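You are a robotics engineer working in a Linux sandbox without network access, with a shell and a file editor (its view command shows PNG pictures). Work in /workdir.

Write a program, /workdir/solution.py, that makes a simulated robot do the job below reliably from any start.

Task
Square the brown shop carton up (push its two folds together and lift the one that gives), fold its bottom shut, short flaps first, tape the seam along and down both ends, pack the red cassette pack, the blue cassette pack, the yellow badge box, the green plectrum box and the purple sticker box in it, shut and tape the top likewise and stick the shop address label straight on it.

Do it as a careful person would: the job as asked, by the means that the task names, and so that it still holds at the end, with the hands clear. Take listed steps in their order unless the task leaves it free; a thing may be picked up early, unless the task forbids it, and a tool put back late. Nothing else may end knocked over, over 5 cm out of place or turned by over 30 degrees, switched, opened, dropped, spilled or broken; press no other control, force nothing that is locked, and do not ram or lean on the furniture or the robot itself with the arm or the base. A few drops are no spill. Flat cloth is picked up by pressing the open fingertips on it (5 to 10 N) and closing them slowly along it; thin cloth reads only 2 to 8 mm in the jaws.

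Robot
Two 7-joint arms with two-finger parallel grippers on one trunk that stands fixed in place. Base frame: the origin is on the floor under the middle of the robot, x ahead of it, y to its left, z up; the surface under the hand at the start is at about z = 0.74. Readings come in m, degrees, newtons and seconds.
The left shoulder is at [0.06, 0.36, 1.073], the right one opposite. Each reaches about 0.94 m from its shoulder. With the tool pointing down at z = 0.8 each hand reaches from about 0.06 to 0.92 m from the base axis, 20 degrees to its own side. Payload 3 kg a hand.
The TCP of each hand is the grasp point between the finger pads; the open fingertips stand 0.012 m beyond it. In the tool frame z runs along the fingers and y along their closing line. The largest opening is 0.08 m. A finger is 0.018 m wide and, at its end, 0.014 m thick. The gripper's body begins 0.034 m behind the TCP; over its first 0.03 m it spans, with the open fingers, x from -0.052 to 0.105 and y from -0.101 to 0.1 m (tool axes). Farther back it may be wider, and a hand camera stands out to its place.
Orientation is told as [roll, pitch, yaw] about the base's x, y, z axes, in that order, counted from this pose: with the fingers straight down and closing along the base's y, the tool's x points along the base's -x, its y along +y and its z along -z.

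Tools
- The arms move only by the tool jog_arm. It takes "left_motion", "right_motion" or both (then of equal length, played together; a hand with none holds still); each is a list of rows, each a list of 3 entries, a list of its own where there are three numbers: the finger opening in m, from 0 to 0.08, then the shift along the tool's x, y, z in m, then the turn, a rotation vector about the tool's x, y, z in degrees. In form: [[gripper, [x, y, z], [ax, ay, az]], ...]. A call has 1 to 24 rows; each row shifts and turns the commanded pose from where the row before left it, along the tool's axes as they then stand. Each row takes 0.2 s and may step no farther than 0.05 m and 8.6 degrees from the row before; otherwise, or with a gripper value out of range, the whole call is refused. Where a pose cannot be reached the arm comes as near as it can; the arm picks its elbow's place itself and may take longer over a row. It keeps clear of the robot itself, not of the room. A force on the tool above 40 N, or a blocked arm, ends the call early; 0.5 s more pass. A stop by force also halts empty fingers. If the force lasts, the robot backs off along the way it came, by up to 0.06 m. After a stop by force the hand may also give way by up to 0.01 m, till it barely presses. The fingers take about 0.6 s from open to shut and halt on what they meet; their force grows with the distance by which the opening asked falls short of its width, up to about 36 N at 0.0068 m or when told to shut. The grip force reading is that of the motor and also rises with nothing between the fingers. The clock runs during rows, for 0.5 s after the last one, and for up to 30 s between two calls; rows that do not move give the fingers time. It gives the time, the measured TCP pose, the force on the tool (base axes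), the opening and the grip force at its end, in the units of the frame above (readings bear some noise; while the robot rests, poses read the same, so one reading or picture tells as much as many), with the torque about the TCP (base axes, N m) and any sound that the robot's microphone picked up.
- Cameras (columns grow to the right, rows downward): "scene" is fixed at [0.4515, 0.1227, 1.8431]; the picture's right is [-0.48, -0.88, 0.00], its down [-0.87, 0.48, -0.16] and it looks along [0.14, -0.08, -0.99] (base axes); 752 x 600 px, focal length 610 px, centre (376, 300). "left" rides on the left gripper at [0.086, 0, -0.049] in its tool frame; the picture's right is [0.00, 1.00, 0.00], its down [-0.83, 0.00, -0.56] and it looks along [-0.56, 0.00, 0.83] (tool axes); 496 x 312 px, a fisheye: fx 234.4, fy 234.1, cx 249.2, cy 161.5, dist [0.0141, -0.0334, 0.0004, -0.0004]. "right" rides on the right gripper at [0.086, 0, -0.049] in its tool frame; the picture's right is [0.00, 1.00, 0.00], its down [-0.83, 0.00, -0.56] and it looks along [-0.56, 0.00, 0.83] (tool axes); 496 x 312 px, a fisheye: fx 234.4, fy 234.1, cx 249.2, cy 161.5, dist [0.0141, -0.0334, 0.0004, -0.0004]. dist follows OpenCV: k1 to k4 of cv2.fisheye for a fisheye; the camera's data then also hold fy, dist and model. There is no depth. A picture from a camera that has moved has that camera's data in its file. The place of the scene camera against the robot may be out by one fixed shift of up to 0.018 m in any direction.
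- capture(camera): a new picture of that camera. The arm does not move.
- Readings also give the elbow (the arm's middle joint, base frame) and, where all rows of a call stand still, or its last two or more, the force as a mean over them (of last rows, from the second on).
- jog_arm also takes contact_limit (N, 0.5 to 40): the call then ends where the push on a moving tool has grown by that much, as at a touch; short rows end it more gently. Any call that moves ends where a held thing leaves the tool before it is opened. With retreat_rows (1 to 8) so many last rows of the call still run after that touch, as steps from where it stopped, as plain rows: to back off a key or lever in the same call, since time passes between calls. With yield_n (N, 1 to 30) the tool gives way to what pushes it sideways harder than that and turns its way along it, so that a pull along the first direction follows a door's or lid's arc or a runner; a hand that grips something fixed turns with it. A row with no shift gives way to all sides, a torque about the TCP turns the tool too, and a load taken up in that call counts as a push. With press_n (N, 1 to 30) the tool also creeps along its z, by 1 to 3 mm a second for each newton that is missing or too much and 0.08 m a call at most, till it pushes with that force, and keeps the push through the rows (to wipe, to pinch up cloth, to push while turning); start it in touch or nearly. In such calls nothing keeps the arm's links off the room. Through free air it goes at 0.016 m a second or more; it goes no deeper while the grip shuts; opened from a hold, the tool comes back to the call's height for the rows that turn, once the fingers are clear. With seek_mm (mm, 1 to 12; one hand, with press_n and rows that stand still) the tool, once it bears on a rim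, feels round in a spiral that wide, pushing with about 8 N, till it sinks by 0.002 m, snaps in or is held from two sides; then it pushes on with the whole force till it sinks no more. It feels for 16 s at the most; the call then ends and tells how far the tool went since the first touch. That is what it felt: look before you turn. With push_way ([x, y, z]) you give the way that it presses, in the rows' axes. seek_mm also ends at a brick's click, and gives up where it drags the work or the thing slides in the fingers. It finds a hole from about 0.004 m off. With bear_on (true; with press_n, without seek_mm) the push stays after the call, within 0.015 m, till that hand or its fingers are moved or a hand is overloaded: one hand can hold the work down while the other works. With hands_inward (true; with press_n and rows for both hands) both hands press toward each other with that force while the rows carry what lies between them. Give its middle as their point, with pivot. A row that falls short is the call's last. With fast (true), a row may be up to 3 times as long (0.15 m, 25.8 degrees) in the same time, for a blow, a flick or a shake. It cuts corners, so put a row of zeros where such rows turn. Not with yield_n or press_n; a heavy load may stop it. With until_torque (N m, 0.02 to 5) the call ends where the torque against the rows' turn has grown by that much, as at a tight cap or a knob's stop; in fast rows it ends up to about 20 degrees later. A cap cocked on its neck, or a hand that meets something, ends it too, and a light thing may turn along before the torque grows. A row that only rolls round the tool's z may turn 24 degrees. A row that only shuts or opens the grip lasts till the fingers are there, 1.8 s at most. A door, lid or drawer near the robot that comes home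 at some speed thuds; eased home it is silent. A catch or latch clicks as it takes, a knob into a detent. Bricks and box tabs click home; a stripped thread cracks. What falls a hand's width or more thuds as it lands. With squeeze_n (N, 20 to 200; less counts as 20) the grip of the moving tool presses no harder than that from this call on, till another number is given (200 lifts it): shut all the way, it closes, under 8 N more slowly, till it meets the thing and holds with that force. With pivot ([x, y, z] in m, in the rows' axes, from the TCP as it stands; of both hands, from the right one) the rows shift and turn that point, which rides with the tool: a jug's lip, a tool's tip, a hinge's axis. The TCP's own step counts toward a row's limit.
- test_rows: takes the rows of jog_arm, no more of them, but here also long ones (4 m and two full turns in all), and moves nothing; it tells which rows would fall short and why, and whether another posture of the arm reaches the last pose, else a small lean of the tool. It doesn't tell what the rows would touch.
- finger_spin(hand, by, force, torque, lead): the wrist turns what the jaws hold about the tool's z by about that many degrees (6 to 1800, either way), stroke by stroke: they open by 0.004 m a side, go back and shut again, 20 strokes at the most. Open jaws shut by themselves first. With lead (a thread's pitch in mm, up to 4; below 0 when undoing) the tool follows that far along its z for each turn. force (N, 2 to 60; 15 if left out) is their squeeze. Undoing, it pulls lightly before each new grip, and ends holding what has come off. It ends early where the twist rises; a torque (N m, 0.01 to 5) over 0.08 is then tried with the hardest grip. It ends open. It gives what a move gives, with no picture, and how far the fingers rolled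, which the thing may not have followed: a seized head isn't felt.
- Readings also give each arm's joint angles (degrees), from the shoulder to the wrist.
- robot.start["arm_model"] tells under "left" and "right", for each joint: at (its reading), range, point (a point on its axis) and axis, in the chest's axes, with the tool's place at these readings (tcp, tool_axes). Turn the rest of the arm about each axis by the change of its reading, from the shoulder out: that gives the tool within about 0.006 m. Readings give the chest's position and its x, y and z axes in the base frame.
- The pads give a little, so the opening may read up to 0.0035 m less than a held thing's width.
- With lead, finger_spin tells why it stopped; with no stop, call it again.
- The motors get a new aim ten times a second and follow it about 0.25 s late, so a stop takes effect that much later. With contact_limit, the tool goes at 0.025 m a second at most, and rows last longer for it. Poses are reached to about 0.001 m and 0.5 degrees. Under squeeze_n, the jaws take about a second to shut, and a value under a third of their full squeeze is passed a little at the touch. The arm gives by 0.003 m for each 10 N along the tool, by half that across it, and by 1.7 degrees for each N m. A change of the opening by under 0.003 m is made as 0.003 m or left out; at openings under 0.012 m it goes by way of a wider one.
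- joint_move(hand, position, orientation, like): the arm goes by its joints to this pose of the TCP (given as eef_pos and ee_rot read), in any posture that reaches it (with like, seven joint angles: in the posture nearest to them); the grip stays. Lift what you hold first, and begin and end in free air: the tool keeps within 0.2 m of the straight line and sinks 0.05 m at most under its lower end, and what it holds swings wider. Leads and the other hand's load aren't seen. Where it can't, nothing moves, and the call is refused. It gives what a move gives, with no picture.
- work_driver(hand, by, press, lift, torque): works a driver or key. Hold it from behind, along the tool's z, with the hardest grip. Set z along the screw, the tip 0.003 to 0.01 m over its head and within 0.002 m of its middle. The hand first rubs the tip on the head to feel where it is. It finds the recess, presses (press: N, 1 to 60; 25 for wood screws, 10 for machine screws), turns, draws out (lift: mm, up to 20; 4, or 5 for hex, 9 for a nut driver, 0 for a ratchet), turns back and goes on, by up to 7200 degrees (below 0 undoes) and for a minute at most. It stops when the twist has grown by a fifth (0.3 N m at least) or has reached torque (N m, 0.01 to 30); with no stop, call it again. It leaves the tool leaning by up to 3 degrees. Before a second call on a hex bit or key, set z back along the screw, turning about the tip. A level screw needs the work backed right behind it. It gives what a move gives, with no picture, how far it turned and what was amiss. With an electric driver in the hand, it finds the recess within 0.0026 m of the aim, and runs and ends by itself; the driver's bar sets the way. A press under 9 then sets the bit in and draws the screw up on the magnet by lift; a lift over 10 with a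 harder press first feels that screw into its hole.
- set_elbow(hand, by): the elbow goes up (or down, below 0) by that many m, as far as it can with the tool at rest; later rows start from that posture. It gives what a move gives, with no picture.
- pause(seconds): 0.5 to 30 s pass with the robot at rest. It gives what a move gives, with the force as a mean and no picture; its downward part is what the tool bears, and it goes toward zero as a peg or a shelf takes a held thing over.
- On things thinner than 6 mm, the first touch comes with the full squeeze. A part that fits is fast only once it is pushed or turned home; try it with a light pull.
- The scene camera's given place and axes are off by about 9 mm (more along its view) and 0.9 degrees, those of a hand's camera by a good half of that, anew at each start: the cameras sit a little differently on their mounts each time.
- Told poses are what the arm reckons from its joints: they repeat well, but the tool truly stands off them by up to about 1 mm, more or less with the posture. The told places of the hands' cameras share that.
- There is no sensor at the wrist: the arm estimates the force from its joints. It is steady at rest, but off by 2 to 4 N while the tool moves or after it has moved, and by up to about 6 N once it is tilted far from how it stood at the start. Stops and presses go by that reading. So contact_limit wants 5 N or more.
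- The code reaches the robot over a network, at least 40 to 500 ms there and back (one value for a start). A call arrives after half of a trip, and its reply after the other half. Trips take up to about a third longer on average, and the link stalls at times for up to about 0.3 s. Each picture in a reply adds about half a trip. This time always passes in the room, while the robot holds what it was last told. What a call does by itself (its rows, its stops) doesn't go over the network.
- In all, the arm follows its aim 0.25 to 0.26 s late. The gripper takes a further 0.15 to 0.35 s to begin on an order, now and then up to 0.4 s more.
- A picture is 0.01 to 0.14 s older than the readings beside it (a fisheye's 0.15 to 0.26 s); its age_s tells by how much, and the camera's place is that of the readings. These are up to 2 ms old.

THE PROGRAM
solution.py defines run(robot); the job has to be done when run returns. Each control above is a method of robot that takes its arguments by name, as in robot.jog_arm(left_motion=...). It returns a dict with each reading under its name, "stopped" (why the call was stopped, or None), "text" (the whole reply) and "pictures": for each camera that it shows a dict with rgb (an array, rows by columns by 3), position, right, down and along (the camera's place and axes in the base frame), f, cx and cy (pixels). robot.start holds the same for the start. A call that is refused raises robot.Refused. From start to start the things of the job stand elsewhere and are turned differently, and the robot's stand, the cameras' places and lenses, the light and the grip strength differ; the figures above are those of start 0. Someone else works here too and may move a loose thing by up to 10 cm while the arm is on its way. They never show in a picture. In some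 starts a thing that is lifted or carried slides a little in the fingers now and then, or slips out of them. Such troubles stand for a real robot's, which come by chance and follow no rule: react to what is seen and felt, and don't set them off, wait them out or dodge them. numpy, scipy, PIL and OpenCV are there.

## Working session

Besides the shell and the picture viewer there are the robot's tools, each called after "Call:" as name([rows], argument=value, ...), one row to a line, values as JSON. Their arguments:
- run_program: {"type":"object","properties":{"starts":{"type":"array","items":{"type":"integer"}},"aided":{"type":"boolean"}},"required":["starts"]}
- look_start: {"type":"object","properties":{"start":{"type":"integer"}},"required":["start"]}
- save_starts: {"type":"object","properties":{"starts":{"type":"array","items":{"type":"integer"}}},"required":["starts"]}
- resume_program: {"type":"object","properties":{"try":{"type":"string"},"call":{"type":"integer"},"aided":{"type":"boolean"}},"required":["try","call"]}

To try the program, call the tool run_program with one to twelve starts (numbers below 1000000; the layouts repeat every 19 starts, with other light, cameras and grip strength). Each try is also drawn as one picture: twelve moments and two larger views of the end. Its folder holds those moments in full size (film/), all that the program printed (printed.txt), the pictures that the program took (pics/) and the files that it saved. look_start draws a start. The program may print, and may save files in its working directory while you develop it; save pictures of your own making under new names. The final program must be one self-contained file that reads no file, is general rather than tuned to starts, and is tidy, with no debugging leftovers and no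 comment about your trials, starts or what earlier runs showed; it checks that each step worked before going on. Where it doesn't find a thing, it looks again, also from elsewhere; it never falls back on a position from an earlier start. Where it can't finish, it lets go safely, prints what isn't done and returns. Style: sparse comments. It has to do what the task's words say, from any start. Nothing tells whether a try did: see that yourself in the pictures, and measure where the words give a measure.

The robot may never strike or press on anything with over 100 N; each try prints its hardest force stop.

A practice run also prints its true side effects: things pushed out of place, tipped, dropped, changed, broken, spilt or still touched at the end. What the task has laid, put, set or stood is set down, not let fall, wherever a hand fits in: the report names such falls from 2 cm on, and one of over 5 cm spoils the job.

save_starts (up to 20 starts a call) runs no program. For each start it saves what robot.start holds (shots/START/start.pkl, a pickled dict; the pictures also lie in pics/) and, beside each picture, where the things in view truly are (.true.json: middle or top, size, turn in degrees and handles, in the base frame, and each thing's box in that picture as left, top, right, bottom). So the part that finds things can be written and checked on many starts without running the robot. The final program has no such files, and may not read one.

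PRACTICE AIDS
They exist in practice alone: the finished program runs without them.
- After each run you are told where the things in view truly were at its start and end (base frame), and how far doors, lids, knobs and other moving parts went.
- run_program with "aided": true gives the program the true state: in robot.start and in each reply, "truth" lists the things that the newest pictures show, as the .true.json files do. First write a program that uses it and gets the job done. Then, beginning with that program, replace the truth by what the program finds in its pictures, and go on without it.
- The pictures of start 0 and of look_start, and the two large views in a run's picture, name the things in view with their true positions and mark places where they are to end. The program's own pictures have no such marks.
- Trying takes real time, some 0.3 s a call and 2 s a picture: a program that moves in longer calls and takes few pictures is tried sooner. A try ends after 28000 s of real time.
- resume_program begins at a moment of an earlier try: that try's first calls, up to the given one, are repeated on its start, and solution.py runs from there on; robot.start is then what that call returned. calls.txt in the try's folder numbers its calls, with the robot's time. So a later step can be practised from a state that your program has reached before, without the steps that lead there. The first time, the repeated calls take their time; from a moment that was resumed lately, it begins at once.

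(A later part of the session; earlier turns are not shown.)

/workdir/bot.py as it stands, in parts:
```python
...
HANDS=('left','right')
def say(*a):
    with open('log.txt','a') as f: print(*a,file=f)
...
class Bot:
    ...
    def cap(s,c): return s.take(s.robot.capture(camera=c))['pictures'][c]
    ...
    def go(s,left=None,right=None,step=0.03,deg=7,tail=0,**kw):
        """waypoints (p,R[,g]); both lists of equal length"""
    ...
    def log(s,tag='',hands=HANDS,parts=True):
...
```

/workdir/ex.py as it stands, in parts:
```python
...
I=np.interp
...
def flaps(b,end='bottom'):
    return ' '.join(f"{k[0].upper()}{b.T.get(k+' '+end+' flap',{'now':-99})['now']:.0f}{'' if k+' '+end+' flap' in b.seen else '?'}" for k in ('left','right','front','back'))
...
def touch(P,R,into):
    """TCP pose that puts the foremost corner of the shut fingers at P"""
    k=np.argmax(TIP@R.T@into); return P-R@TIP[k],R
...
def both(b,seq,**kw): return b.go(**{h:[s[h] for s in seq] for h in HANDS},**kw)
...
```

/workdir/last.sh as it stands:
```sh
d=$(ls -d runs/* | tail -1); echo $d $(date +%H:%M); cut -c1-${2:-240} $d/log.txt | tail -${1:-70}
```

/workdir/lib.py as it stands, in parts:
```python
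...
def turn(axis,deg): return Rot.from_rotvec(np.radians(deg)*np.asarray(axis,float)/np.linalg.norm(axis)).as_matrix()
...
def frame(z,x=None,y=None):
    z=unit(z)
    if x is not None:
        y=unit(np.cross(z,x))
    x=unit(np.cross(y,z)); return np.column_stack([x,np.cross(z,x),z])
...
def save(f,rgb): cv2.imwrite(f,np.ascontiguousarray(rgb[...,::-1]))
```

View /workdir/v/a.png

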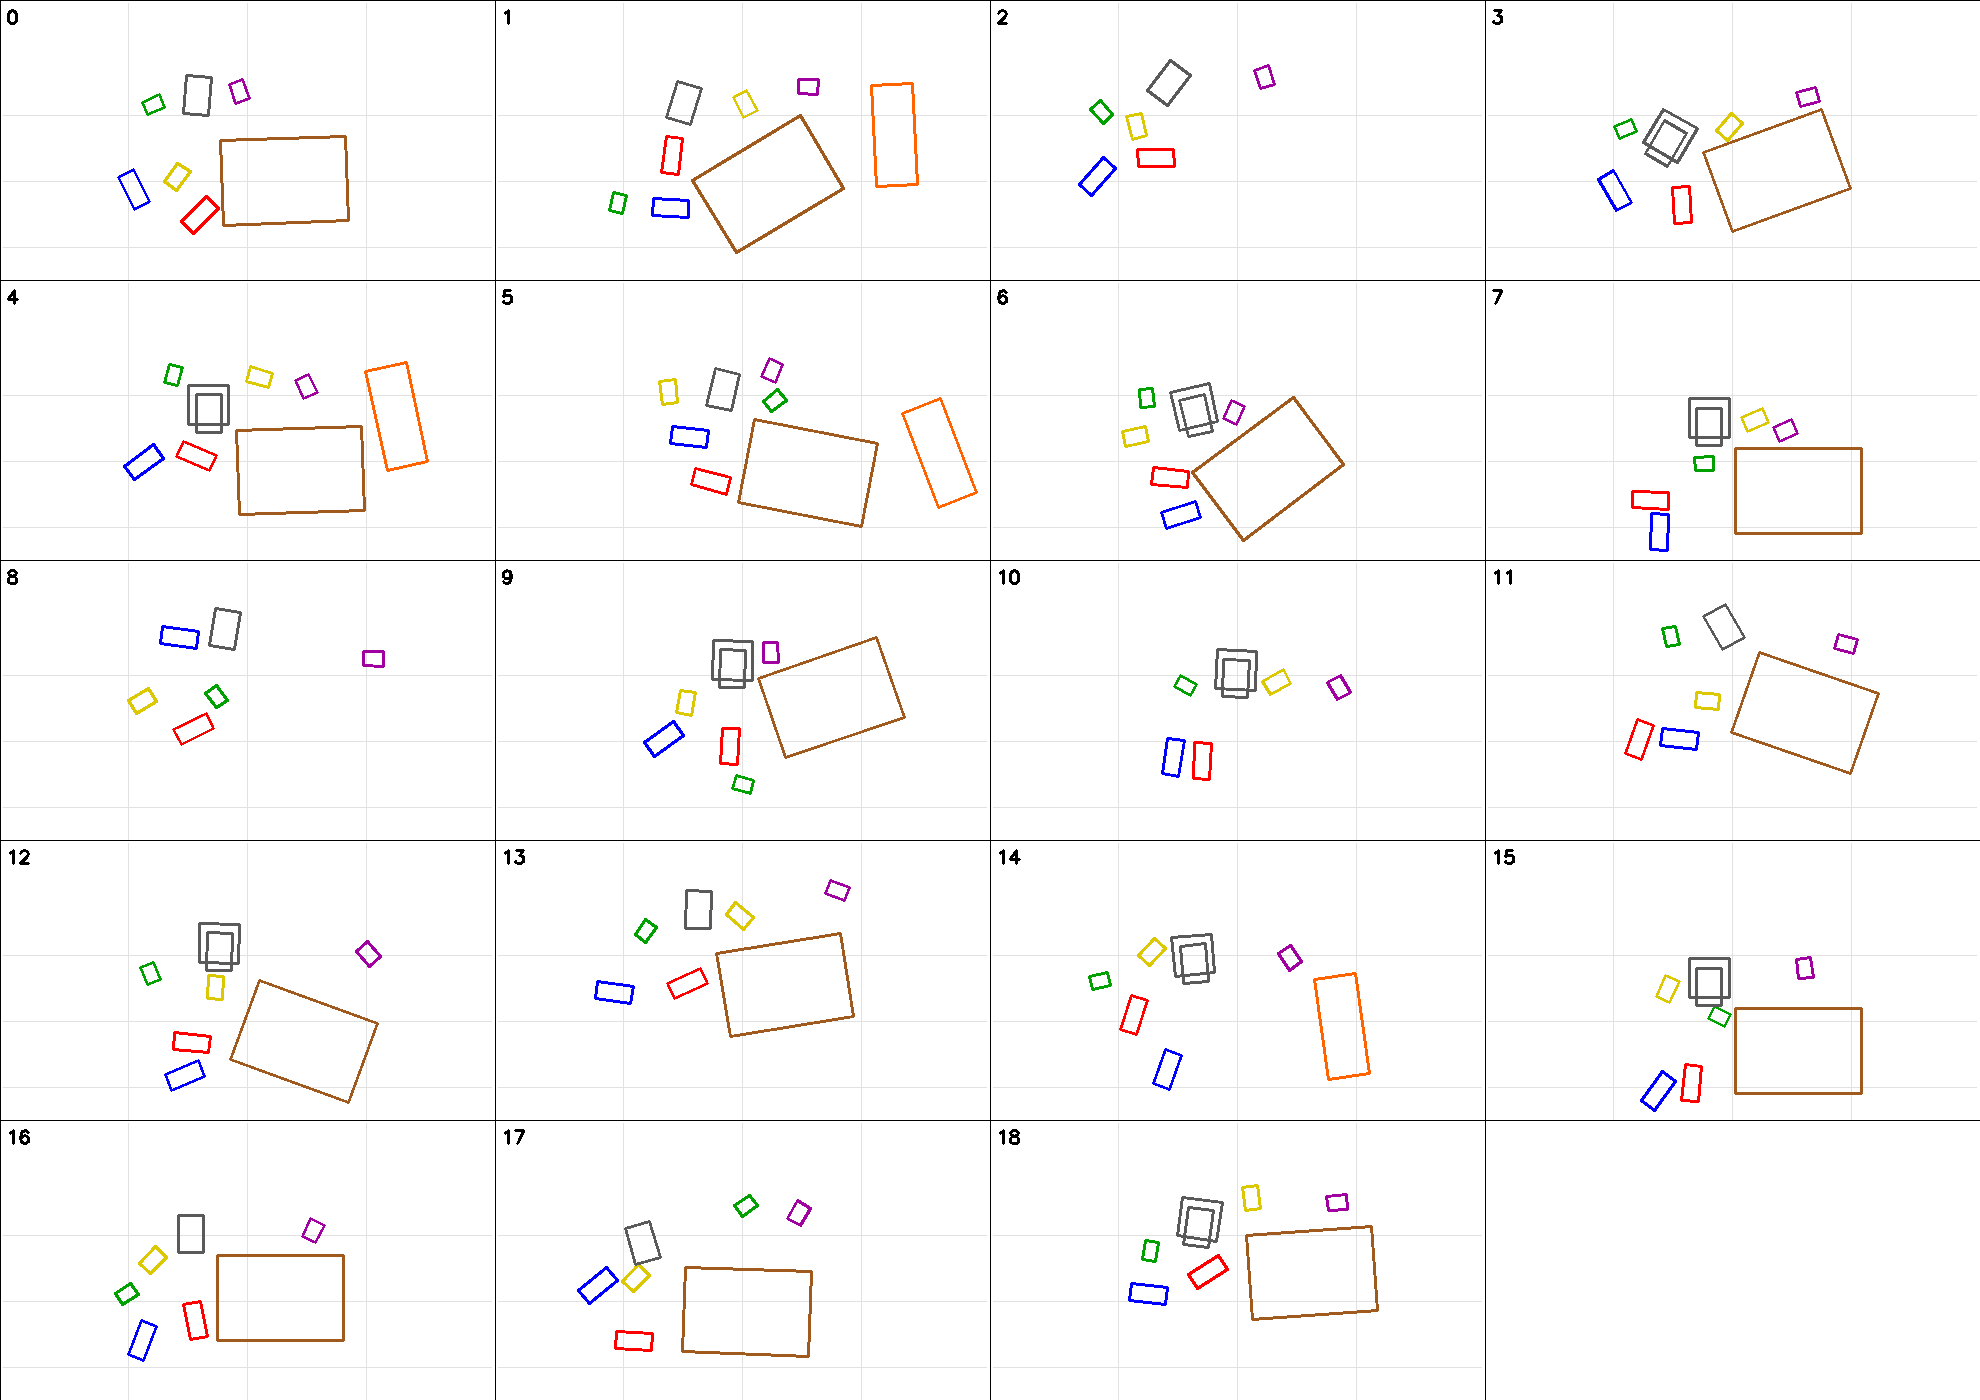

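```bash
cd /workdir
tail -3 runs/059_start17/calls.txt; ls runs/059*/pics | grep png | tail -12; cat > solution.py <<'E'
import sys; sys.path.insert(0,'/workdir')
from ex import *
IT={'green plectrum box':((0.79,-0.01),125,(0.056,0.04,0.026)),'purple sticker box':((0.768,-0.171),-30,(0.06,0.044,0.03))}
def run(robot):
    b=Bot(robot); b.g={'left':0.08,'right':0.0}; say(list(robot.start.keys()))
    c=A(0.4675,-0.079,0.790); cy=-90.3; a=np.radians(cy); u=A(np.cos(a),np.sin(a),0); v=np.cross(Z,u)
    def st(t): b.log(t,parts=False); say('   ',flaps(b,'top'),b.T['carton']['centre'],b.T['carton']['yaw'])
    def J(): say('   ',b.r['left_joint angles'],b.r['right_joint angles'])
    b.cap('scene')
    yaw={'left':0,'right':0}
    def glide(h,p,y,g):
        p0=b.cmd[h][0]; n=int(abs(y-yaw[h])/60)+1
        b.go(**{h:[(p0+(p-p0)*i/n,rot(0,0,yaw[h]+(y-yaw[h])*i/n),g) for i in range(1,n+1)]},step=0.045,deg=8.5); yaw[h]=y
    r=robot.test_rows(right_motion=[[0.05,[-0.5,0.3,0.1],[0,0,-90]]]); say({k:v for k,v in r.items() if k not in ('pictures','truth')})
    for n,h,dep,off,uu,vv,zz,ro,pi,far in [('green plectrum box','right',0.014,0.016,0,0.017,0.806,0,0,0),('purple sticker box','right',0.013,0.018,0,-0.017,0.792,0,5,1)]:
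        xy,iy,sz=IT[n]; y=iy%180-(180 if h=='left' else 0); R=rot(0,0,y)
        G=A(*xy,0.74+sz[2]-dep+0.012)+off*R[:,0]
        if n[0]=='g': R=turn(A(0.43,-0.9,0),8)@R
        glide(h,A(G[0]-0.05,G[1]-0.02,0.95),y,min(0.08,sz[1]+0.025)); b.go(**{h:[(G-0.1*R[:,2],R),(G,R)]}); b.go(**{h:(G,R,0.0)},tail=6,squeeze_n=20); b.log('grip '+n,[h],False); J()
        b.go(**{h:[(G-0.1*R[:,2],R),(A(G[0]-0.06,G[1]-0.02,1.0),rot(0,0,y))]},tail=2); b.log('up',[h],False)
        y=cy+90+(0 if not far else (-180 if h=='left' else 180)); P=c+uu*u+vv*v; P[2]=zz
        glide(h,A(*P[:2],1.0),y,0.0); R=rot(0,0,y); R=turn(v,-ro)@turn(R[:,1],pi)@R; say(R[:,2].round(2),R[:,0].round(2))
        b.go(**{h:[(P+0.12*Z,R),(P+0.04*Z,R)]}); b.go(**{h:(P,R)},step=0.01,tail=2); st('down')
        b.go(**{h:(P,R,sz[1]+0.006)},tail=4); st('open')
        b.go(**{h:[(P-0.04*R[:,2],R),(A(*P[:2],1.0),rot(0,0,y))]}); st('out'); say(b.T[n])
    glide('right',A(0.45,-0.3,1.05),90,0.0)
    b.go(left=(A(0.4,-0.05,1.0),rot(0,20,0))); save('/workdir/v/a.png',b.cap('left')['rgb']); st('end')
    glide('left',A(0.47,0.1,1.05),-90,0.0)
    def at(h,long,ang,side,up=0,gap=0,d=0.02):
        s=1 if h=='right' else -1
        out=-s*v if long else s*u; hinge=c+(0.08*out+0.048*Z+s*0.03*u if long else 0.11*out+0.044*Z)
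        a=np.radians(ang); e=Z*np.cos(a)+out*np.sin(a); nn=side*(out*np.cos(a)-Z*np.sin(a))
        R=frame(-Z-s*u*0.25-(0.25*out if long else 0.3*out*(side>0)),x=s*u)
        if R[:,2]@nn>0:
            p,_=touch(hinge+0.08*e+(gap+0.0015)*nn,R,-nn); p=p+d*R[:,2]
        else: p,_=touch(hinge+(0.08-d)*e+(gap+0.0015)*nn,R,-nn)
        return p+up*Z,R,0.0
    for long,a0 in ((True,66),(False,75)):
        L=lambda *a,**k:{h:at(h,long,*a,**k) for h in HANDS}
        both(b,[L(a0,1,0.1,0.008)]); J(); both(b,[L(a0,1,0,0.004)]); st('out')
        for a0,a1 in [(a0,30),(30,0),(0,-20),(-20,5),(5,-35),(-35,5),(5,-45),(-45,10)]:
            both(b,[L(x,1) for x in np.linspace(a0,a1,6)],step=0.01,tail=2); st(f'a{a1}')
        both(b,[L(10,1,0.1,0.005)]); st('rel')
E
```

```text
223 453.5 s jog_arm
224 455.9 s jog_arm
225 460.2 s jog_arm
252_left.png
```

Call:
resume_program(try="059_start17", call=224, aided=true)

```text
start 17: the program ran to its end; ended at 564 s after 46 calls; force stops 0; side effects: none; picture: runs/060_start17/film.png
truly, at the start (base frame, m): brown shop carton middle [0.472, 0.066, 0.742], turned -92.0 degrees; red cassette pack middle [0.381, 0.33, 0.775], turned -93.0 degrees; brown shop carton inside top [0.43, 0.068, 0.823], turned -92.0 degrees; blue cassette pack middle [0.549, 0.438, 0.775], turned 129.0 degrees; yellow badge box middle [0.57, 0.323, 0.757], turned 136.0 degrees; green plectrum box middle [0.79, -0.01, 0.753], turned 125.0 degrees; purple sticker box middle [0.768, -0.171, 0.755], turned -30.0 degrees; shop address label middle [0.677, 0.302, 0.815], turned -74.0 degrees; brown shop carton back top flap middle [0.555, -0.097, 0.751], turned to 0.0 degrees (shut 90.0, open 0.0); brown shop carton back wall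 middle [0.466, -0.094, 0.751], turned to 178.0 degrees (shut 90.0, open 0.0); brown shop carton right top flap middle [0.55, -0.127, 0.745], turned to -0.0 degrees (shut 90.0, open 0.0); brown shop carton right wall middle [0.465, -0.124, 0.745], turned to 2.0 degrees (shut 90.0, open 0.0); brown shop carton front top flap middle [0.561, 0.063, 0.742], turned to 0.0 degrees (shut 90.0, open 0.0); brown shop carton left top flap middle [0.558, 0.093, 0.748], turned to 0.0 degrees (shut 90.0, open 0.0); brown shop carton left wall middle [0.473, 0.096, 0.748], turned to 2.0 degrees (shut 90.0, open 0.0); brown shop carton back bottom flap middle [0.377, -0.09, 0.751], turned to 0.0 degrees (shut 90.0, open 0.0)
truly, at the end (base frame, m): brown shop carton middle [0.551, -0.074, 0.79], turned -89.0 degrees; red cassette pack middle [0.469, -0.156, 0.782], turned -2.0 degrees; brown shop carton inside top [0.469, -0.076, 0.748], turned -89.0 degrees; blue cassette pack middle [0.466, 0.002, 0.782], turned -175.0 degrees; yellow badge box middle [0.503, -0.078, 0.76], turned -180.0 degrees; green plectrum box middle [0.505, -0.075, 0.79], turned 2.0 degrees; purple sticker box middle [0.437, -0.078, 0.758], turned 1.0 degrees; shop address label middle [0.677, 0.302, 0.815], turned -74.0 degrees; brown shop carton left top flap middle [0.465, 0.071, 0.85], turned to -66.5 degrees (shut 90.0, open 0.0); brown shop carton right top flap middle [0.473, -0.228, 0.85], turned to -66.9 degrees (shut 90.0, open 0.0); brown shop carton left wall middle [0.467, 0.033, 0.79], turned to 87.8 degrees (shut 90.0, open 0.0); brown shop carton right wall middle [0.471, -0.19, 0.79], turned to 87.8 degrees (shut 90.0, open 0.0); brown shop carton back top flap middle [0.353, -0.084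, 0.86], turned to -57.7 degrees (shut 90.0, open 0.0); brown shop carton front top flap middle [0.585, -0.073, 0.86], turned to -57.2 degrees (shut 90.0, open 0.0); brown shop carton left bottom flap middle [0.469, -0.007, 0.745], turned to 89.7 degrees (shut 90.0, open 0.0); brown shop carton back wall middle [0.387, -0.083, 0.79], turned to 92.2 degrees (shut 90.0, open 0.0)
truly, parts that move: brown shop carton back top flap turns from 90 (shut) to 0 (open) degrees: 0 at the start, -90.4 to 0 on the way, -57.7 at the end; brown shop carton back wall turns from 90 (shut) to 0 (open) degrees: 178 at the start, 92.2 to 178 on the way, 92.2 at the end; brown shop carton right top flap turns from 90 (shut) to 0 (open) degrees: -0 at the start, -97.3 to -0 on the way, -66.9 at the end; brown shop carton right wall turns from 90 (shut) to 0 (open) degrees: 2 at the start, 2 to 87.8 on the way, 87.8 at the end; brown shop carton front top flap turns from 90 (shut) to 0 (open) degrees: 0 at the start, -90.8 to 0 on the way, -57.2 at the end; brown shop carton left top flap turns from 90 (shut) to 0 (open) degrees: 0 at the start, -98 to 0 on the way, -66.5 at the end; brown shop carton left wall turns from 90 (shut) to 0 (open) degrees: 2 at the start, 2 to 87.8 on the way, 87.8 at the end; brown shop carton back bottom flap turns from 90 (shut) to 0 (open) degrees: 0 at the start, 0 to 90.1 on the way, 90 at the end
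```

```bash
cd /workdir; ./last.sh 90 420
```

```text
runs/060_start17 01:06
['stopped', 'text', 'time', 'left_eef_pos', 'left_ee_rot', 'left_force', 'left_wrist_torque', 'left_width', 'left_grip_force', 'left_joint angles', 'left_elbow', 'right_eef_pos', 'right_ee_rot', 'right_force', 'right_wrist_torque', 'right_width', 'right_grip_force', 'right_joint angles', 'right_elbow', "left joints allow a turn about the tool's z of", 'chest position', 'chest axes', 'stops so far', 'truth', 'pictures
{'stopped': None, 'text': 'right hand would fall short: row 1 (row 1: the arm is stretched; short by 0.17 m and 25.0 degrees; no clear posture reaches the last pose from here)', 'right hand would fall short': 'row 1 (row 1: the arm is stretched; short by 0.17 m and 25.0 degrees; no clear posture reaches the last pose from here)'}
464.6 grip green plectrum box |R 800,-22,766 F-2,1,1 w40
    [15.2, -25.9, -6.1, 147.9, -3.1, 57.7, 11.3] [16.2, 74.1, 16.9, 48.1, -19.9, 51.8, -93.8]
467.4 up |R 739,-42,1002 F-1,2,-0 w40
[ 0.  0. -1.] [-1.    0.01  0.  ]
474.6 down |L 450,299,1052 F-0,1,1 w80 |R 485,-79,807 F-1,1,0 w40
    L-66? R-66? F-57 B-58? [0.549, -0.076, 0.79] -90.0
476.6 open |L 450,299,1052 F-0,1,1 w80 |R 485,-79,807 F-1,1,1 w46
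    L-66? R-66? F-57 B-58? [0.549, -0.076, 0.79] -90.0
478.8 out |L 450,299,1052 F0,-1,0 w80 |R 484,-78,1000 F-1,1,-1 w46
    L-66 R-66 F-57 B-58 [0.549, -0.076, 0.79] -90.0
{'name': 'green plectrum box', 'centre': [0.502, -0.077, 0.79], 'size': [0.056, 0.04, 0.026], 'yaw': 1.0, 'tilt': 0, 'foot_top_z': [0.777, 0.804]}
487.7 grip purple sticker box |R 785,-178,771 F-2,0,0 w43
    [15.2, -25.9, -6.1, 147.9, -3.1, 57.7, 11.3] [3.4, 60.3, 15.2, 71.3, -17.6, 50.3, -127.8]
490.5 up |R 724,-199,1002 F-1,1,-1 w43
[ 0.09 -0.   -1.  ] [ 1.   -0.01  0.09]
496.1 down |L 450,299,1052 F-1,-2,2 w80 |R 451,-79,792 F-0,1,-0 w43
    L-66? R-66? F-57? B-58 [0.549, -0.076, 0.79] -90.0
497.9 open |L 450,299,1052 F-1,-1,2 w80 |R 451,-79,792 F-0,1,0 w50
    L-66? R-66? F-57? B-58 [0.549, -0.076, 0.79] -90.0
500.1 out |L 450,299,1052 F-1,-2,2 w80 |R 450,-78,1001 F-1,2,-1 w50
    L-66 R-66 F-57 B-58 [0.549, -0.076, 0.79] -90.0
{'name': 'purple sticker box', 'centre': [0.435, -0.079, 0.758], 'size': [0.06, 0.044, 0.03], 'yaw': 0.0, 'tilt': 0, 'foot_top_z': [0.743, 0.773]}
506.2 end |L 399,-50,999 F-0,-2,-0 w80 |R 450,-299,1051 F-1,0,-2 w0
    L-66 R-66 F-57 B-58 [0.549, -0.076, 0.79] -90.0
    [26.7, 37.4, 5.1, 82.6, 17.1, 66.6, -65.4] [14.7, -37.2, 46.1, 172.7, 56.4, 25.1, -82.4]
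513.6 out |L 632,-42,852 F1,0,3 w0 |R 304,-115,853 F-3,1,2 w0
    L-66? R-66? F-91 B-90 [0.55, -0.074, 0.79] -88.0
515.8 a30 |L 598,-42,893 F-1,-0,2 w0 |R 337,-115,894 F-0,-0,2 w0
    L-66 R-66 F-58 B-58 [0.55, -0.074, 0.79] -88.0
518.2 a0 |L 564,-55,908 F0,-1,1 w0 |R 371,-102,909 F-1,1,1 w0
    L-66 R-66 F-57 B-58 [0.55, -0.074, 0.79] -88.0
520.4 a-20 |L 543,-55,904 F-2,-1,1 w0 |R 392,-102,906 F-1,0,1 w0
    L-66 R-66 F-57 B-58 [0.55, -0.074, 0.79] -88.0
522.6 a5 |L 568,-55,907 F-1,-0,2 w0 |R 367,-102,909 F-2,0,0 w0
    L-66 R-66 F-57 B-58 [0.55, -0.074, 0.79] -88.0
524.8 a-35 |L 529,-55,898 F-1,-1,1 w0 |R 406,-102,899 F-1,-0,1 w0
    L-66 R-66 F-57 B-58 [0.55, -0.074, 0.79] -88.0
527.0 a5 |L 568,-55,907 F-1,-1,0 w0 |R 367,-102,908 F0,-1,1 w0
    L-66 R-66 F-57 B-58 [0.55, -0.074, 0.79] -88.0
529.2 a-45 |L 520,-55,891 F0,-1,1 w0 |R 414,-102,892 F0,1,0 w0
    L-66 R-66 F-57 B-58 [0.55, -0.074, 0.79] -88.0
532.5 a10 |L 573,-55,906 F-2,-1,2 w0 |R 362,-102,908 F-0,1,1 w0
    L-66 R-66 F-57 B-58 [0.55, -0.074, 0.79] -88.0
534.0 rel |L 579,-56,1006 F-0,1,1 w0 |R 356,-102,1007 F0,1,0 w0
    L-66 R-66 F-57 B-58 [0.55, -0.074, 0.79] -88.0
    [21.3, -3.1, 6.8, 147.7, 53.3, 32.7, -107.5] [-30.0, -7.3, 34.5, 149.0, 49.0, 45.8, -123.3]
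537.7 out |L 456,115,838 F-2,1,5 w0 |R 480,-272,839 F0,-0,2 w0
    L-98 R-97 F-57? B-58? [0.55, -0.073, 0.79] -88.0
541.5 a30 |L 480,76,890 F-1,-0,3 w0 |R 456,-234,892 F-1,0,0 w0
    L-66 R-67 F-57 B-58 [0.551, -0.074, 0.79] -89.0
544.9 a0 |L 456,47,899 F-1,0,3 w0 |R 480,-204,901 F-0,-1,-0 w0
    L-66 R-67 F-57 B-58 [0.551, -0.074, 0.79] -89.0
548.8 a-20 |L 456,27,897 F-1,0,2 w0 |R 480,-184,899 F0,-2,1 w0
    L-66 R-67 F-57 B-58 [0.551, -0.074, 0.79] -89.0
551.0 a5 |L 456,52,900 F-1,-1,1 w0 |R 480,-209,901 F0,-1,2 w0
    L-66 R-67 F-57 B-58 [0.551, -0.074, 0.79] -89.0
553.9 a-35 |L 455,13,890 F-2,-1,1 w0 |R 480,-170,891 F-1,0,1 w0
    L-66 R-67 F-57 B-58 [0.551, -0.074, 0.79] -89.0
557.0 a5 |L 456,52,899 F-2,-2,1 w0 |R 480,-209,901 F0,2,0 w0
    L-66 R-67 F-57 B-58 [0.551, -0.074, 0.79] -89.0
559.1 a-45 |L 455,4,883 F-2,0,2 w0 |R 480,-161,885 F-1,1,2 w0
    L-66 R-67 F-57 B-58 [0.551, -0.074, 0.79] -89.0
562.8 a10 |L 455,58,898 F-2,-2,2 w0 |R 480,-214,900 F-2,1,0 w0
    L-66 R-67 F-57 B-58 [0.551, -0.074, 0.79] -89.0
564.1 rel |L 456,62,997 F-2,0,1 w0 |R 480,-220,999 F1,1,-1 w0
    L-66 R-67 F-57 B-58 [0.551, -0.074, 0.79] -89.0
```

View /workdir/v/a.png

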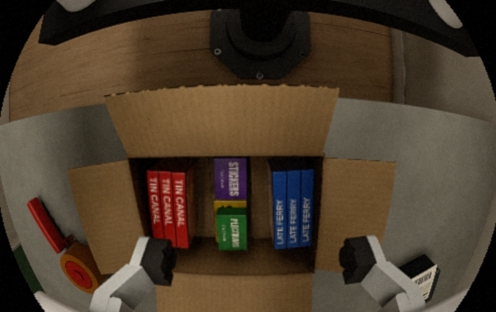

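```bash
cd /workdir
grep -n "" runs/060_start17/calls.txt | sed -n 240,250p; cat > solution.py <<'E'
import sys; sys.path.insert(0,'/workdir')
from ex import *
def run(robot):
    b=Bot(robot); b.g={'left':0.0,'right':0.0}
    c=A(0.4675,-0.079,0.790); cy=-90.3; a=np.radians(cy); u=A(np.cos(a),np.sin(a),0); v=np.cross(Z,u)
    def st(t): b.log(t,parts=False); say('   ',flaps(b,'top'),b.T['carton']['centre'],b.T['carton']['yaw'])
    def J(): say('   ',b.r['left_joint angles'],b.r['right_joint angles'])
    b.cap('scene')
    def at(h,long,ang,side,up=0,gap=0,d=0.02):
        s=1 if h=='right' else -1
        out=s*v if long else s*u; hinge=c+(0.08*out+0.048*Z+s*0.03*u if long else 0.11*out+0.044*Z)
        a=np.radians(ang); e=Z*np.cos(a)+out*np.sin(a); nn=side*(out*np.cos(a)-Z*np.sin(a))
        R=frame(-Z-s*u*0.25-(0.25*out if long else 0.3*out*(side>0)),x=s*u)
        if R[:,2]@nn>0:
            p,_=touch(hinge+0.08*e+0.0015*nn,R,-nn); p=p+d*R[:,2]
        else: p,_=touch(hinge+(0.08-d)*e+0.0015*nn,R,-nn)
        return p+up*Z+gap*side*out,R,0.0
    for long,a0 in ((True,60),(False,70)):
        L=lambda *a,**k:{h:at(h,long,*a,**k) for h in HANDS}
        both(b,[L(a0,1,0.1,0.025)]); J(); both(b,[L(a0,1,0,0.025),L(a0,1)]); st('out'); J()
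        for a0,a1 in [(a0,30),(30,0),(0,-20),(-20,25),(25,-35),(-35,15),(15,-45),(-45,10)]:
            both(b,[L(x,1) for x in np.linspace(a0,a1,6)],step=0.01,tail=2); st(f'a{a1}')
        both(b,[L(10,1,0.1,0.005)]); st('rel')
E
```

```text
240:240 492.5 s jog_arm
241:241 494.3 s jog_arm
242:242 496.1 s jog_arm
243:243 497.9 s jog_arm
244:244 500.1 s jog_arm
245:245 503.2 s jog_arm
246:246 506.2 s jog_arm
247:247 506.3 s capture
248:248 509.3 s jog_arm
249:249 511.7 s jog_arm
250:250 513.6 s jog_arm
```

Call:
resume_program(try="060_start17", call=248, aided=true)

```text
start 17: the program crashed; ended at 514 s after 3 calls; force stops 1, the hardest at 40 N; side effects: shop carton front top is still touched; picture: runs/061_start17/film.png
truly, at the start (base frame, m): brown shop carton middle [0.472, 0.066, 0.742], turned -92.0 degrees; red cassette pack middle [0.381, 0.33, 0.775], turned -93.0 degrees; brown shop carton inside top [0.43, 0.068, 0.823], turned -92.0 degrees; blue cassette pack middle [0.549, 0.438, 0.775], turned 129.0 degrees; yellow badge box middle [0.57, 0.323, 0.757], turned 136.0 degrees; green plectrum box middle [0.79, -0.01, 0.753], turned 125.0 degrees; purple sticker box middle [0.768, -0.171, 0.755], turned -30.0 degrees; shop address label middle [0.677, 0.302, 0.815], turned -74.0 degrees; brown shop carton back top flap middle [0.555, -0.097, 0.751], turned to 0.0 degrees (shut 90.0, open 0.0); brown shop carton back wall middle [0.466, -0.094, 0.751], turned to 178.0 degrees (shut 90.0, open 0.0); brown shop carton right top flap middle [0.55, -0.127, 0.745], turned to -0.0 degrees (shut 90.0, open 0.0); brown shop carton right wall middle [0.465, -0.124, 0.745], turned to 2.0 degrees (shut 90.0, open 0.0); brown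 shop carton front top flap middle [0.561, 0.063, 0.742], turned to 0.0 degrees (shut 90.0, open 0.0); brown shop carton left top flap middle [0.558, 0.093, 0.748], turned to 0.0 degrees (shut 90.0, open 0.0); brown shop carton left wall middle [0.473, 0.096, 0.748], turned to 2.0 degrees (shut 90.0, open 0.0); brown shop carton back bottom flap middle [0.377, -0.09, 0.751], turned to 0.0 degrees (shut 90.0, open 0.0)
truly, at the end (base frame, m): brown shop carton middle [0.553, -0.079, 0.79], turned -91.0 degrees; red cassette pack middle [0.467, -0.159, 0.782], turned -4.0 degrees; brown shop carton inside top [0.471, -0.078, 0.748], turned -91.0 degrees; blue cassette pack middle [0.469, 0.0, 0.782], turned -177.0 degrees; yellow badge box middle [0.504, -0.082, 0.76], turned 179.0 degrees; green plectrum box middle [0.506, -0.079, 0.79], turned 0.0 degrees; purple sticker box middle [0.438, -0.08, 0.758], turned -1.0 degrees; shop address label middle [0.677, 0.302, 0.815], turned -74.0 degrees; brown shop carton front top flap middle [0.585, -0.079, 0.863], turned to -52.2 degrees (shut 90.0, open 0.0); brown shop carton back top flap middle [0.355, -0.083, 0.861], turned to -56.4 degrees (shut 90.0, open 0.0); brown shop carton back wall middle [0.389, -0.083, 0.79], turned to 92.3 degrees (shut 90.0, open 0.0); brown shop carton front bottom flap middle [0.512, -0.078, 0.742], turned to 90.0 degrees (shut 90.0, open 0.0); brown shop carton back bottom flap middle [0.43, -0.084, 0.742], turned to 90.0 degrees (shut 90.0, open 0.0); brown shop carton right wall middle [0.47, -0.193, 0.79], turned to 87.7 degrees (shut 90.0, open 0.0); brown shop carton right top flap middle [0.471, -0.23, 0.85], turned to -66.4 degrees (shut 90.0, open 0.0); brown shop carton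 left wall middle [0.472, 0.031, 0.79], turned to 87.7 degrees (shut 90.0, open 0.0)
truly, parts that move: brown shop carton back top flap turns from 90 (shut) to 0 (open) degrees: 0 at the start, -57.7 to 0 on the way, -56.4 at the end; brown shop carton back wall turns from 90 (shut) to 0 (open) degrees: 178 at the start, 92.2 to 178 on the way, 92.3 at the end; brown shop carton right top flap turns from 90 (shut) to 0 (open) degrees: -0 at the start, -66.5 to -0 on the way, -66.4 at the end; brown shop carton right wall turns from 90 (shut) to 0 (open) degrees: 2 at the start, 2 to 87.8 on the way, 87.7 at the end; brown shop carton front top flap turns from 90 (shut) to 0 (open) degrees: 0 at the start, -57.2 to 0 on the way, -52.2 at the end; brown shop carton left top flap turns from 90 (shut) to 0 (open) degrees: 0 at the start, -66 to 0 on the way, -66 at the end; brown shop carton left wall turns from 90 (shut) to 0 (open) degrees: 2 at the start, 2 to 87.8 on the way, 87.7 at the end; brown shop carton back bottom flap turns from 90 (shut) to 0 (open) degrees: 0 at the start, 0 to 90 on the way, 90 at the end
Traceback (most recent call last):
  File "solution.py", line 20, in run
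    both(b,[L(a0,1,0.1,0.025)]); J(); both(b,[L(a0,1,0,0.025),L(a0,1)]); st('out'); J()
                                      ~~~~^^^^^^^^^^^^^^^^^^^^^^^^^^^^^
  File "/workdir/ex.py", line 21, in both
    def both(b,seq,**kw): return b.go(**{h:[s[h] for s in seq] for h in HANDS},**kw)
                                 ~~~~^^^^^^^^^^^^^^^^^^^^^^^^^^^^^^^^^^^^^^^^^^^^^^^
  File "/workdir/bot.py", line 58, in go
    if 'contact_limit' not in kw and s.strict: s.log('abort'); raise Abort()
                                                               ^^^^^^^^^^^^^
bot.Abort
```

```bash
cd /workdir; ./last.sh 90 220
```

```text
runs/061_start17 01:08
    [37.0, -11.7, 25.3, 155.7, -3.4, 16.6, -26.3] [-10.7, 31.4, 33.9, 96.5, 1.0, 65.1, -68.4]
   STOP stopped in row 5 (left hand): the force on the tool passed its limit at 40 N (the readings are from after the 
514.1 abort |L 300,-40,864 F-0,-1,2 w5 |R 635,-117,865 F-0,0,1 w0 | BB90 BT-56 BW92 FB90 FT-52 LW88 RT-66 RW88 in[0.471, -0.078, 0.748] -91.0
```

```bash
cd /workdir; ls runs/061_start17/film | tail -4; cat runs/061_start17/printed.txt | head; tail -3 runs/061_start17/calls.txt
```

```text
08_509s.png
09_509s.png
10_514s.png
11_514s.png
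Traceback (most recent call last):
  File "solution.py", line 20, in run
    both(b,[L(a0,1,0.1,0.025)]); J(); both(b,[L(a0,1,0,0.025),L(a0,1)]); st('out'); J()
                                      ~~~~^^^^^^^^^^^^^^^^^^^^^^^^^^^^^
  File "/workdir/ex.py", line 21, in both
    def both(b,seq,**kw): return b.go(**{h:[s[h] for s in seq] for h in HANDS},**kw)
249 509.4 s capture
250 512.3 s jog_arm
251 514.1 s jog_arm
```

View /workdir/runs/061_start17/film.png

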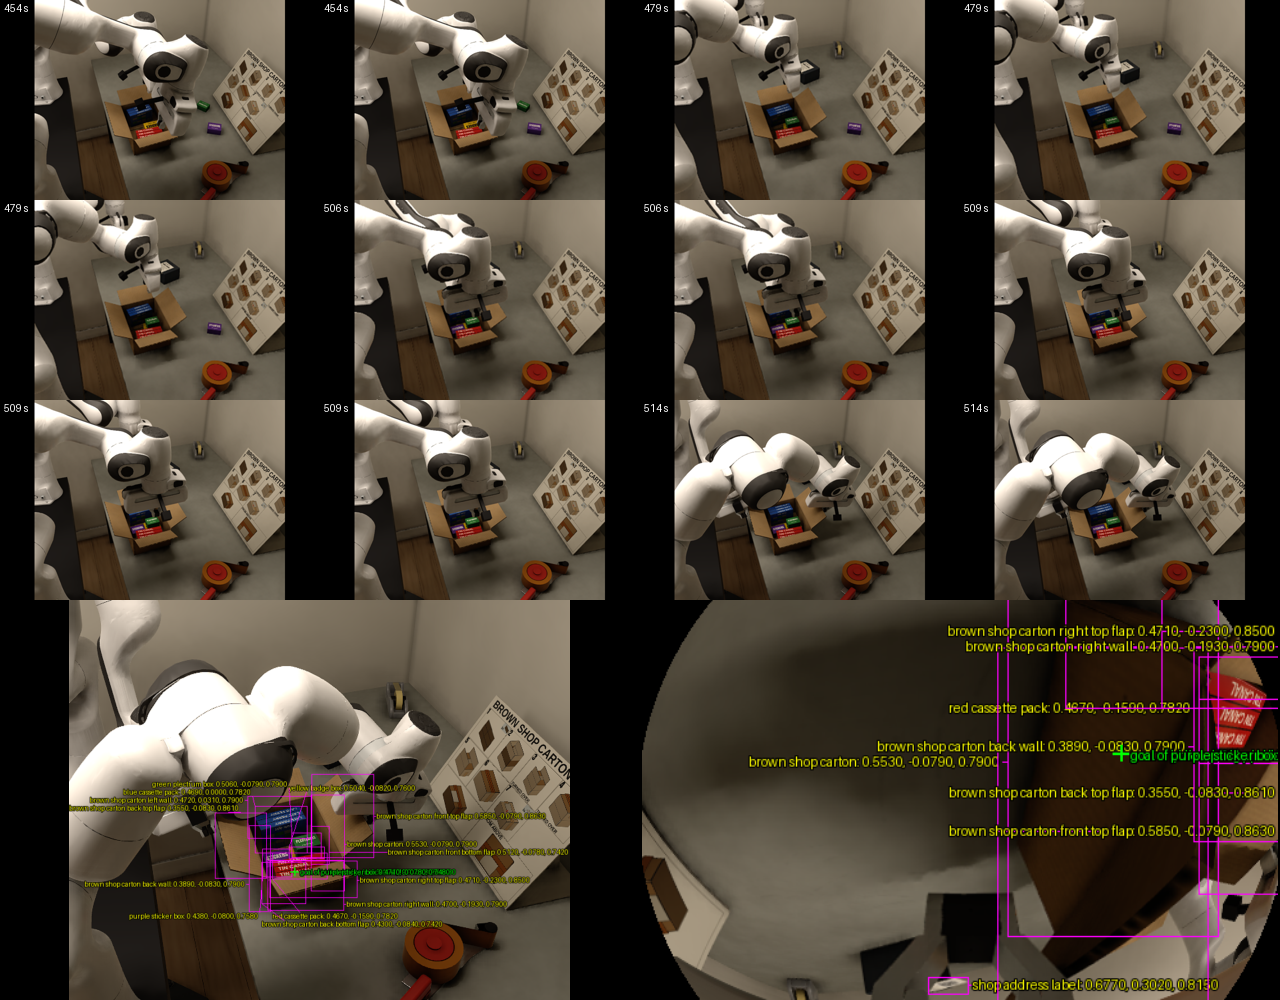

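```bash
cd /workdir; cat > solution.py <<'E'
import sys; sys.path.insert(0,'/workdir')
from ex import *
def run(robot):
    b=Bot(robot); b.g={'left':0.0,'right':0.0}
    c=A(0.4675,-0.079,0.790); cy=-90.3; a=np.radians(cy); u=A(np.cos(a),np.sin(a),0); v=np.cross(Z,u)
    def st(t): b.log(t,parts=False); say('   ',flaps(b,'top'),b.T['carton']['centre'],b.T['carton']['yaw'])
    def J(): say('   ',b.r['left_joint angles'],b.r['right_joint angles'])
    b.cap('scene')
    def at(h,long,ang,side,up=0,gap=0,d=0.018):
        s=1 if h=='right' else -1
        out=s*v if long else s*u; hinge=c+(0.08*out+0.048*Z+s*0.025*u if long else 0.11*out+0.044*Z)
        a=np.radians(ang); e=Z*np.cos(a)+out*np.sin(a); nn=side*(out*np.cos(a)-Z*np.sin(a))
        R=frame(-Z-s*u*0.25-(0.25*out if long else 0.4*out*(side>0)),x=s*u)
        if R[:,2]@nn>0 and 0: pass
        k=R@A(*(np.sign(R.T@-nn)[:2]*(0.009,0.0145)),0.012)
        if long: k=k-R[:,0]*(k@R[:,0])
        else: k=k-R[:,1]*(k@R[:,1])
        P=hinge+(0.08*e+d*R[:,2] if R[:,2]@nn>0 else (0.08-d)*e)+0.0015*nn
        gap+=I(ang,[35,80],[0,0.014])
        return P-k+up*Z+gap*side*out,R,0.0
    for long,a0 in ((True,80),(False,88)):
        L=lambda *a,**k:{h:at(h,long,*a,**k) for h in HANDS}
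        both(b,[L(a0,1,0.13)]); J(); both(b,[L(a0,1)]); st('out'); J()
        for a0,a1 in [(a0,55),(55,30),(30,0),(0,-20),(-20,25),(25,-35),(-35,15),(15,-45),(-45,10)]:
            both(b,[L(x,1) for x in np.linspace(a0,a1,6)],step=0.008,tail=2); st(f'a{a1}')
        both(b,[L(10,1,0.1,0.005)]); st('rel')
E
```

```text
(no output)
```

Call:
resume_program(try="060_start17", call=248, aided=true)

```text
start 17: the program crashed; ended at 555 s after 19 calls; force stops 1, the hardest at 46 N; side effects: shop carton left top is still touched; shop carton right top is still touched; picture: runs/062_start17/film.png
truly, at the start (base frame, m): brown shop carton middle [0.472, 0.066, 0.742], turned -92.0 degrees; red cassette pack middle [0.381, 0.33, 0.775], turned -93.0 degrees; brown shop carton inside top [0.43, 0.068, 0.823], turned -92.0 degrees; blue cassette pack middle [0.549, 0.438, 0.775], turned 129.0 degrees; yellow badge box middle [0.57, 0.323, 0.757], turned 136.0 degrees; green plectrum box middle [0.79, -0.01, 0.753], turned 125.0 degrees; purple sticker box middle [0.768, -0.171, 0.755], turned -30.0 degrees; shop address label middle [0.677, 0.302, 0.815], turned -74.0 degrees; brown shop carton back top flap middle [0.555, -0.097, 0.751], turned to 0.0 degrees (shut 90.0, open 0.0); brown shop carton back wall middle [0.466, -0.094, 0.751], turned to 178.0 degrees (shut 90.0, open 0.0); brown shop carton right top flap middle [0.55, -0.127, 0.745], turned to -0.0 degrees (shut 90.0, open 0.0); brown shop carton right wall middle [0.465, -0.124, 0.745], turned to 2.0 degrees (shut 90.0, open 0.0); brown shop carton front top flap middle [0.561, 0.063, 0.742], turned to 0.0 degrees (shut 90.0, open 0.0); brown shop carton left top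 flap middle [0.558, 0.093, 0.748], turned to 0.0 degrees (shut 90.0, open 0.0); brown shop carton left wall middle [0.473, 0.096, 0.748], turned to 2.0 degrees (shut 90.0, open 0.0); brown shop carton back bottom flap middle [0.377, -0.09, 0.751], turned to 0.0 degrees (shut 90.0, open 0.0)
truly, at the end (base frame, m): brown shop carton middle [0.549, -0.078, 0.79], turned -92.0 degrees; red cassette pack middle [0.461, -0.156, 0.782], turned -6.0 degrees; brown shop carton inside top [0.467, -0.075, 0.748], turned -92.0 degrees; blue cassette pack middle [0.466, 0.003, 0.782], turned -179.0 degrees; yellow badge box middle [0.5, -0.08, 0.76], turned 177.0 degrees; green plectrum box middle [0.502, -0.077, 0.79], turned -1.0 degrees; purple sticker box middle [0.434, -0.076, 0.758], turned -2.0 degrees; shop address label middle [0.677, 0.302, 0.815], turned -74.0 degrees; brown shop carton left top flap middle [0.471, 0.032, 0.875], turned to 2.1 degrees (shut 90.0, open 0.0); brown shop carton right top flap middle [0.463, -0.188, 0.875], turned to 2.1 degrees (shut 90.0, open 0.0); brown shop carton left wall middle [0.471, 0.034, 0.79], turned to 87.8 degrees (shut 90.0, open 0.0); brown shop carton right wall middle [0.463, -0.19, 0.79], turned to 87.8 degrees (shut 90.0, open 0.0); brown shop carton front top flap middle [0.544, -0.078, 0.878], turned to 6.6 degrees (shut 90.0, open 0.0); brown shop carton back top flap middle [0.389, -0.078, 0.878], turned to 6.6 degrees (shut 90.0, open 0.0); brown shop carton left bottom flap middle [0.471, -0.007, 0.745], turned to 89.7 degrees (shut 90.0, open 0.0); brown shop carton right bottom flap middle [0.463, -0.149, 0.745], turned to 89.7 degrees (shut 90.0, open 0.0)
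truly, parts that move: brown shop carton back top flap turns from 90 (shut) to 0 (open) degrees: 0 at the start, -59.8 to 46.9 on the way, 6.6 at the end; brown shop carton back wall turns from 90 (shut) to 0 (open) degrees: 178 at the start, 92.2 to 178 on the way, 92.2 at the end; brown shop carton right top flap turns from 90 (shut) to 0 (open) degrees: -0 at the start, -66.5 to 2.1 on the way, 2.1 at the end; brown shop carton right wall turns from 90 (shut) to 0 (open) degrees: 2 at the start, 2 to 87.8 on the way, 87.8 at the end; brown shop carton front top flap turns from 90 (shut) to 0 (open) degrees: 0 at the start, -59.4 to 45.9 on the way, 6.6 at the end; brown shop carton left top flap turns from 90 (shut) to 0 (open) degrees: 0 at the start, -66 to 2.1 on the way, 2.1 at the end; brown shop carton left wall turns from 90 (shut) to 0 (open) degrees: 2 at the start, 2 to 87.8 on the way, 87.8 at the end; brown shop carton back bottom flap turns from 90 (shut) to 0 (open) degrees: 0 at the start, 0 to 90 on the way, 90 at the end
Traceback (most recent call last):
  File "solution.py", line 25, in run
    both(b,[L(x,1) for x in np.linspace(a0,a1,6)],step=0.008,tail=2); st(f'a{a1}')
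    ~~~~^^^^^^^^^^^^^^^^^^^^^^^^^^^^^^^^^^^^^^^^^^^^^^^^^^^^^^^^^^^^
  File "/workdir/ex.py", line 21, in both
    def both(b,seq,**kw): return b.go(**{h:[s[h] for s in seq] for h in HANDS},**kw)
                                 ~~~~^^^^^^^^^^^^^^^^^^^^^^^^^^^^^^^^^^^^^^^^^^^^^^^
  File "/workdir/bot.py", line 58, in go
    if 'contact_limit' not in kw and s.strict: s.log('abort'); raise Abort()
                                                               ^^^^^^^^^^^^^
bot.Abort
```

```bash
cd /workdir; ./last.sh 90 220
```

```text
runs/062_start17 01:11
    [37.5, -11.0, 25.5, 153.4, -5.0, 18.4, -24.0] [-9.4, 32.0, 34.3, 94.7, 0.3, 66.1, -66.4]
513.7 out |L 283,-54,841 F-3,0,4 w0 |R 652,-102,841 F-1,2,1 w0
    L-66? R-66? F-59 B-60 [0.549, -0.076, 0.79] -90.0
    [35.4, 14.5, 17.3, 145.0, -75.1, 6.9, 33.4] [-6.5, 43.0, 30.3, 97.5, -3.6, 52.9, -67.4]
515.9 a55 |L 303,-54,873 F-0,-0,2 w0 |R 632,-102,873 F-0,0,1 w0
    L-66 R-66? F-57 B-57 [0.549, -0.076, 0.79] -90.0
518.1 a30 |L 332,-54,901 F-7,2,11 w0 |R 603,-103,899 F4,2,6 w0
    L-66 R-66 F-27 B-29 [0.55, -0.077, 0.79] -90.0
520.5 a0 |L 369,-51,908 F-3,-1,3 w0 |R 565,-107,908 F1,2,0 w0
    L-66 R-66 F2 B1 [0.549, -0.077, 0.79] -90.0
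522.7 a-20 |L 391,-50,904 F-4,1,1 w0 |R 544,-107,904 F0,0,-1 w0
    L-66 R-66 F22 B22 [0.549, -0.078, 0.79] -91.0
525.9 a25 |L 341,-54,900 F-1,-1,3 w0 |R 595,-103,900 F-2,1,-0 w0
    L-66 R-66 F1 B2 [0.549, -0.078, 0.79] -91.0
529.3 a-35 |L 405,-50,896 F-2,1,3 w0 |R 530,-107,898 F2,1,2 w0
    L-66 R-66 F37 B37 [0.549, -0.078, 0.79] -91.0
532.5 a15 |L 353,-54,905 F-1,0,2 w0 |R 582,-103,905 F-1,1,0 w0
    L-66 R-66 F7 B7 [0.549, -0.078, 0.79] -91.0
535.7 a-45 |L 413,-50,890 F-4,-2,4 w0 |R 522,-107,891 F3,2,-1 w0
    L-66 R-66 F46 B47 [0.549, -0.079, 0.79] -92.0
538.9 a10 |L 359,-50,906 F0,-1,2 w0 |R 576,-107,906 F-2,0,-0 w0
    L-66 R-66 F7 B7 [0.549, -0.079, 0.79] -92.0
541.0 rel |L 353,-51,1007 F-0,-2,2 w0 |R 581,-107,1006 F-1,1,0 w0
    L-66 R-66 F7 B7 [0.549, -0.079, 0.79] -92.0
    [24.3, -5.6, -0.4, 147.0, 54.7, 37.3, -110.8] [-29.5, -11.8, 29.5, 150.1, 51.2, 53.4, -126.8]
545.7 out |L 468,130,827 F-2,-0,4 w0 |R 466,-286,826 F-0,-0,2 w0
    L-66 R-66 F7? B7? [0.549, -0.079, 0.79] -92.0
    [24.3, 15.1, 2.0, 142.2, 77.9, 29.3, -136.2] [-30.9, 12.9, 33.6, 149.1, 56.7, 31.6, -139.9]
548.9 a55 |L 468,109,870 F-2,0,1 w0 |R 467,-265,869 F1,-3,1 w0
    L-58 R-57 F7 B7 [0.549, -0.079, 0.79] -92.0
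551.1 a30 |L 468,79,893 F-1,1,1 w0 |R 467,-235,892 F1,-1,2 w0
    L-29 R-28 F7 B7 [0.549, -0.079, 0.79] -92.0
553.3 a0 |L 468,48,902 F-1,2,1 w0 |R 467,-204,902 F-1,-2,2 w0
    L1 R2 F7 B7 [0.549, -0.078, 0.79] -92.0
   STOP stopped in row 7 (right hand): the force on the tool passed its limit at 46 N (the readings are from after the
555.1 abort |L 473,47,901 F-2,2,2 w0 |R 471,-203,902 F0,-4,1 w0 | BT7 FT7 LB90 LT2 LW88 RB90 RT2 RW88 in[0.467, -0.075, 0.748] -92.0
```

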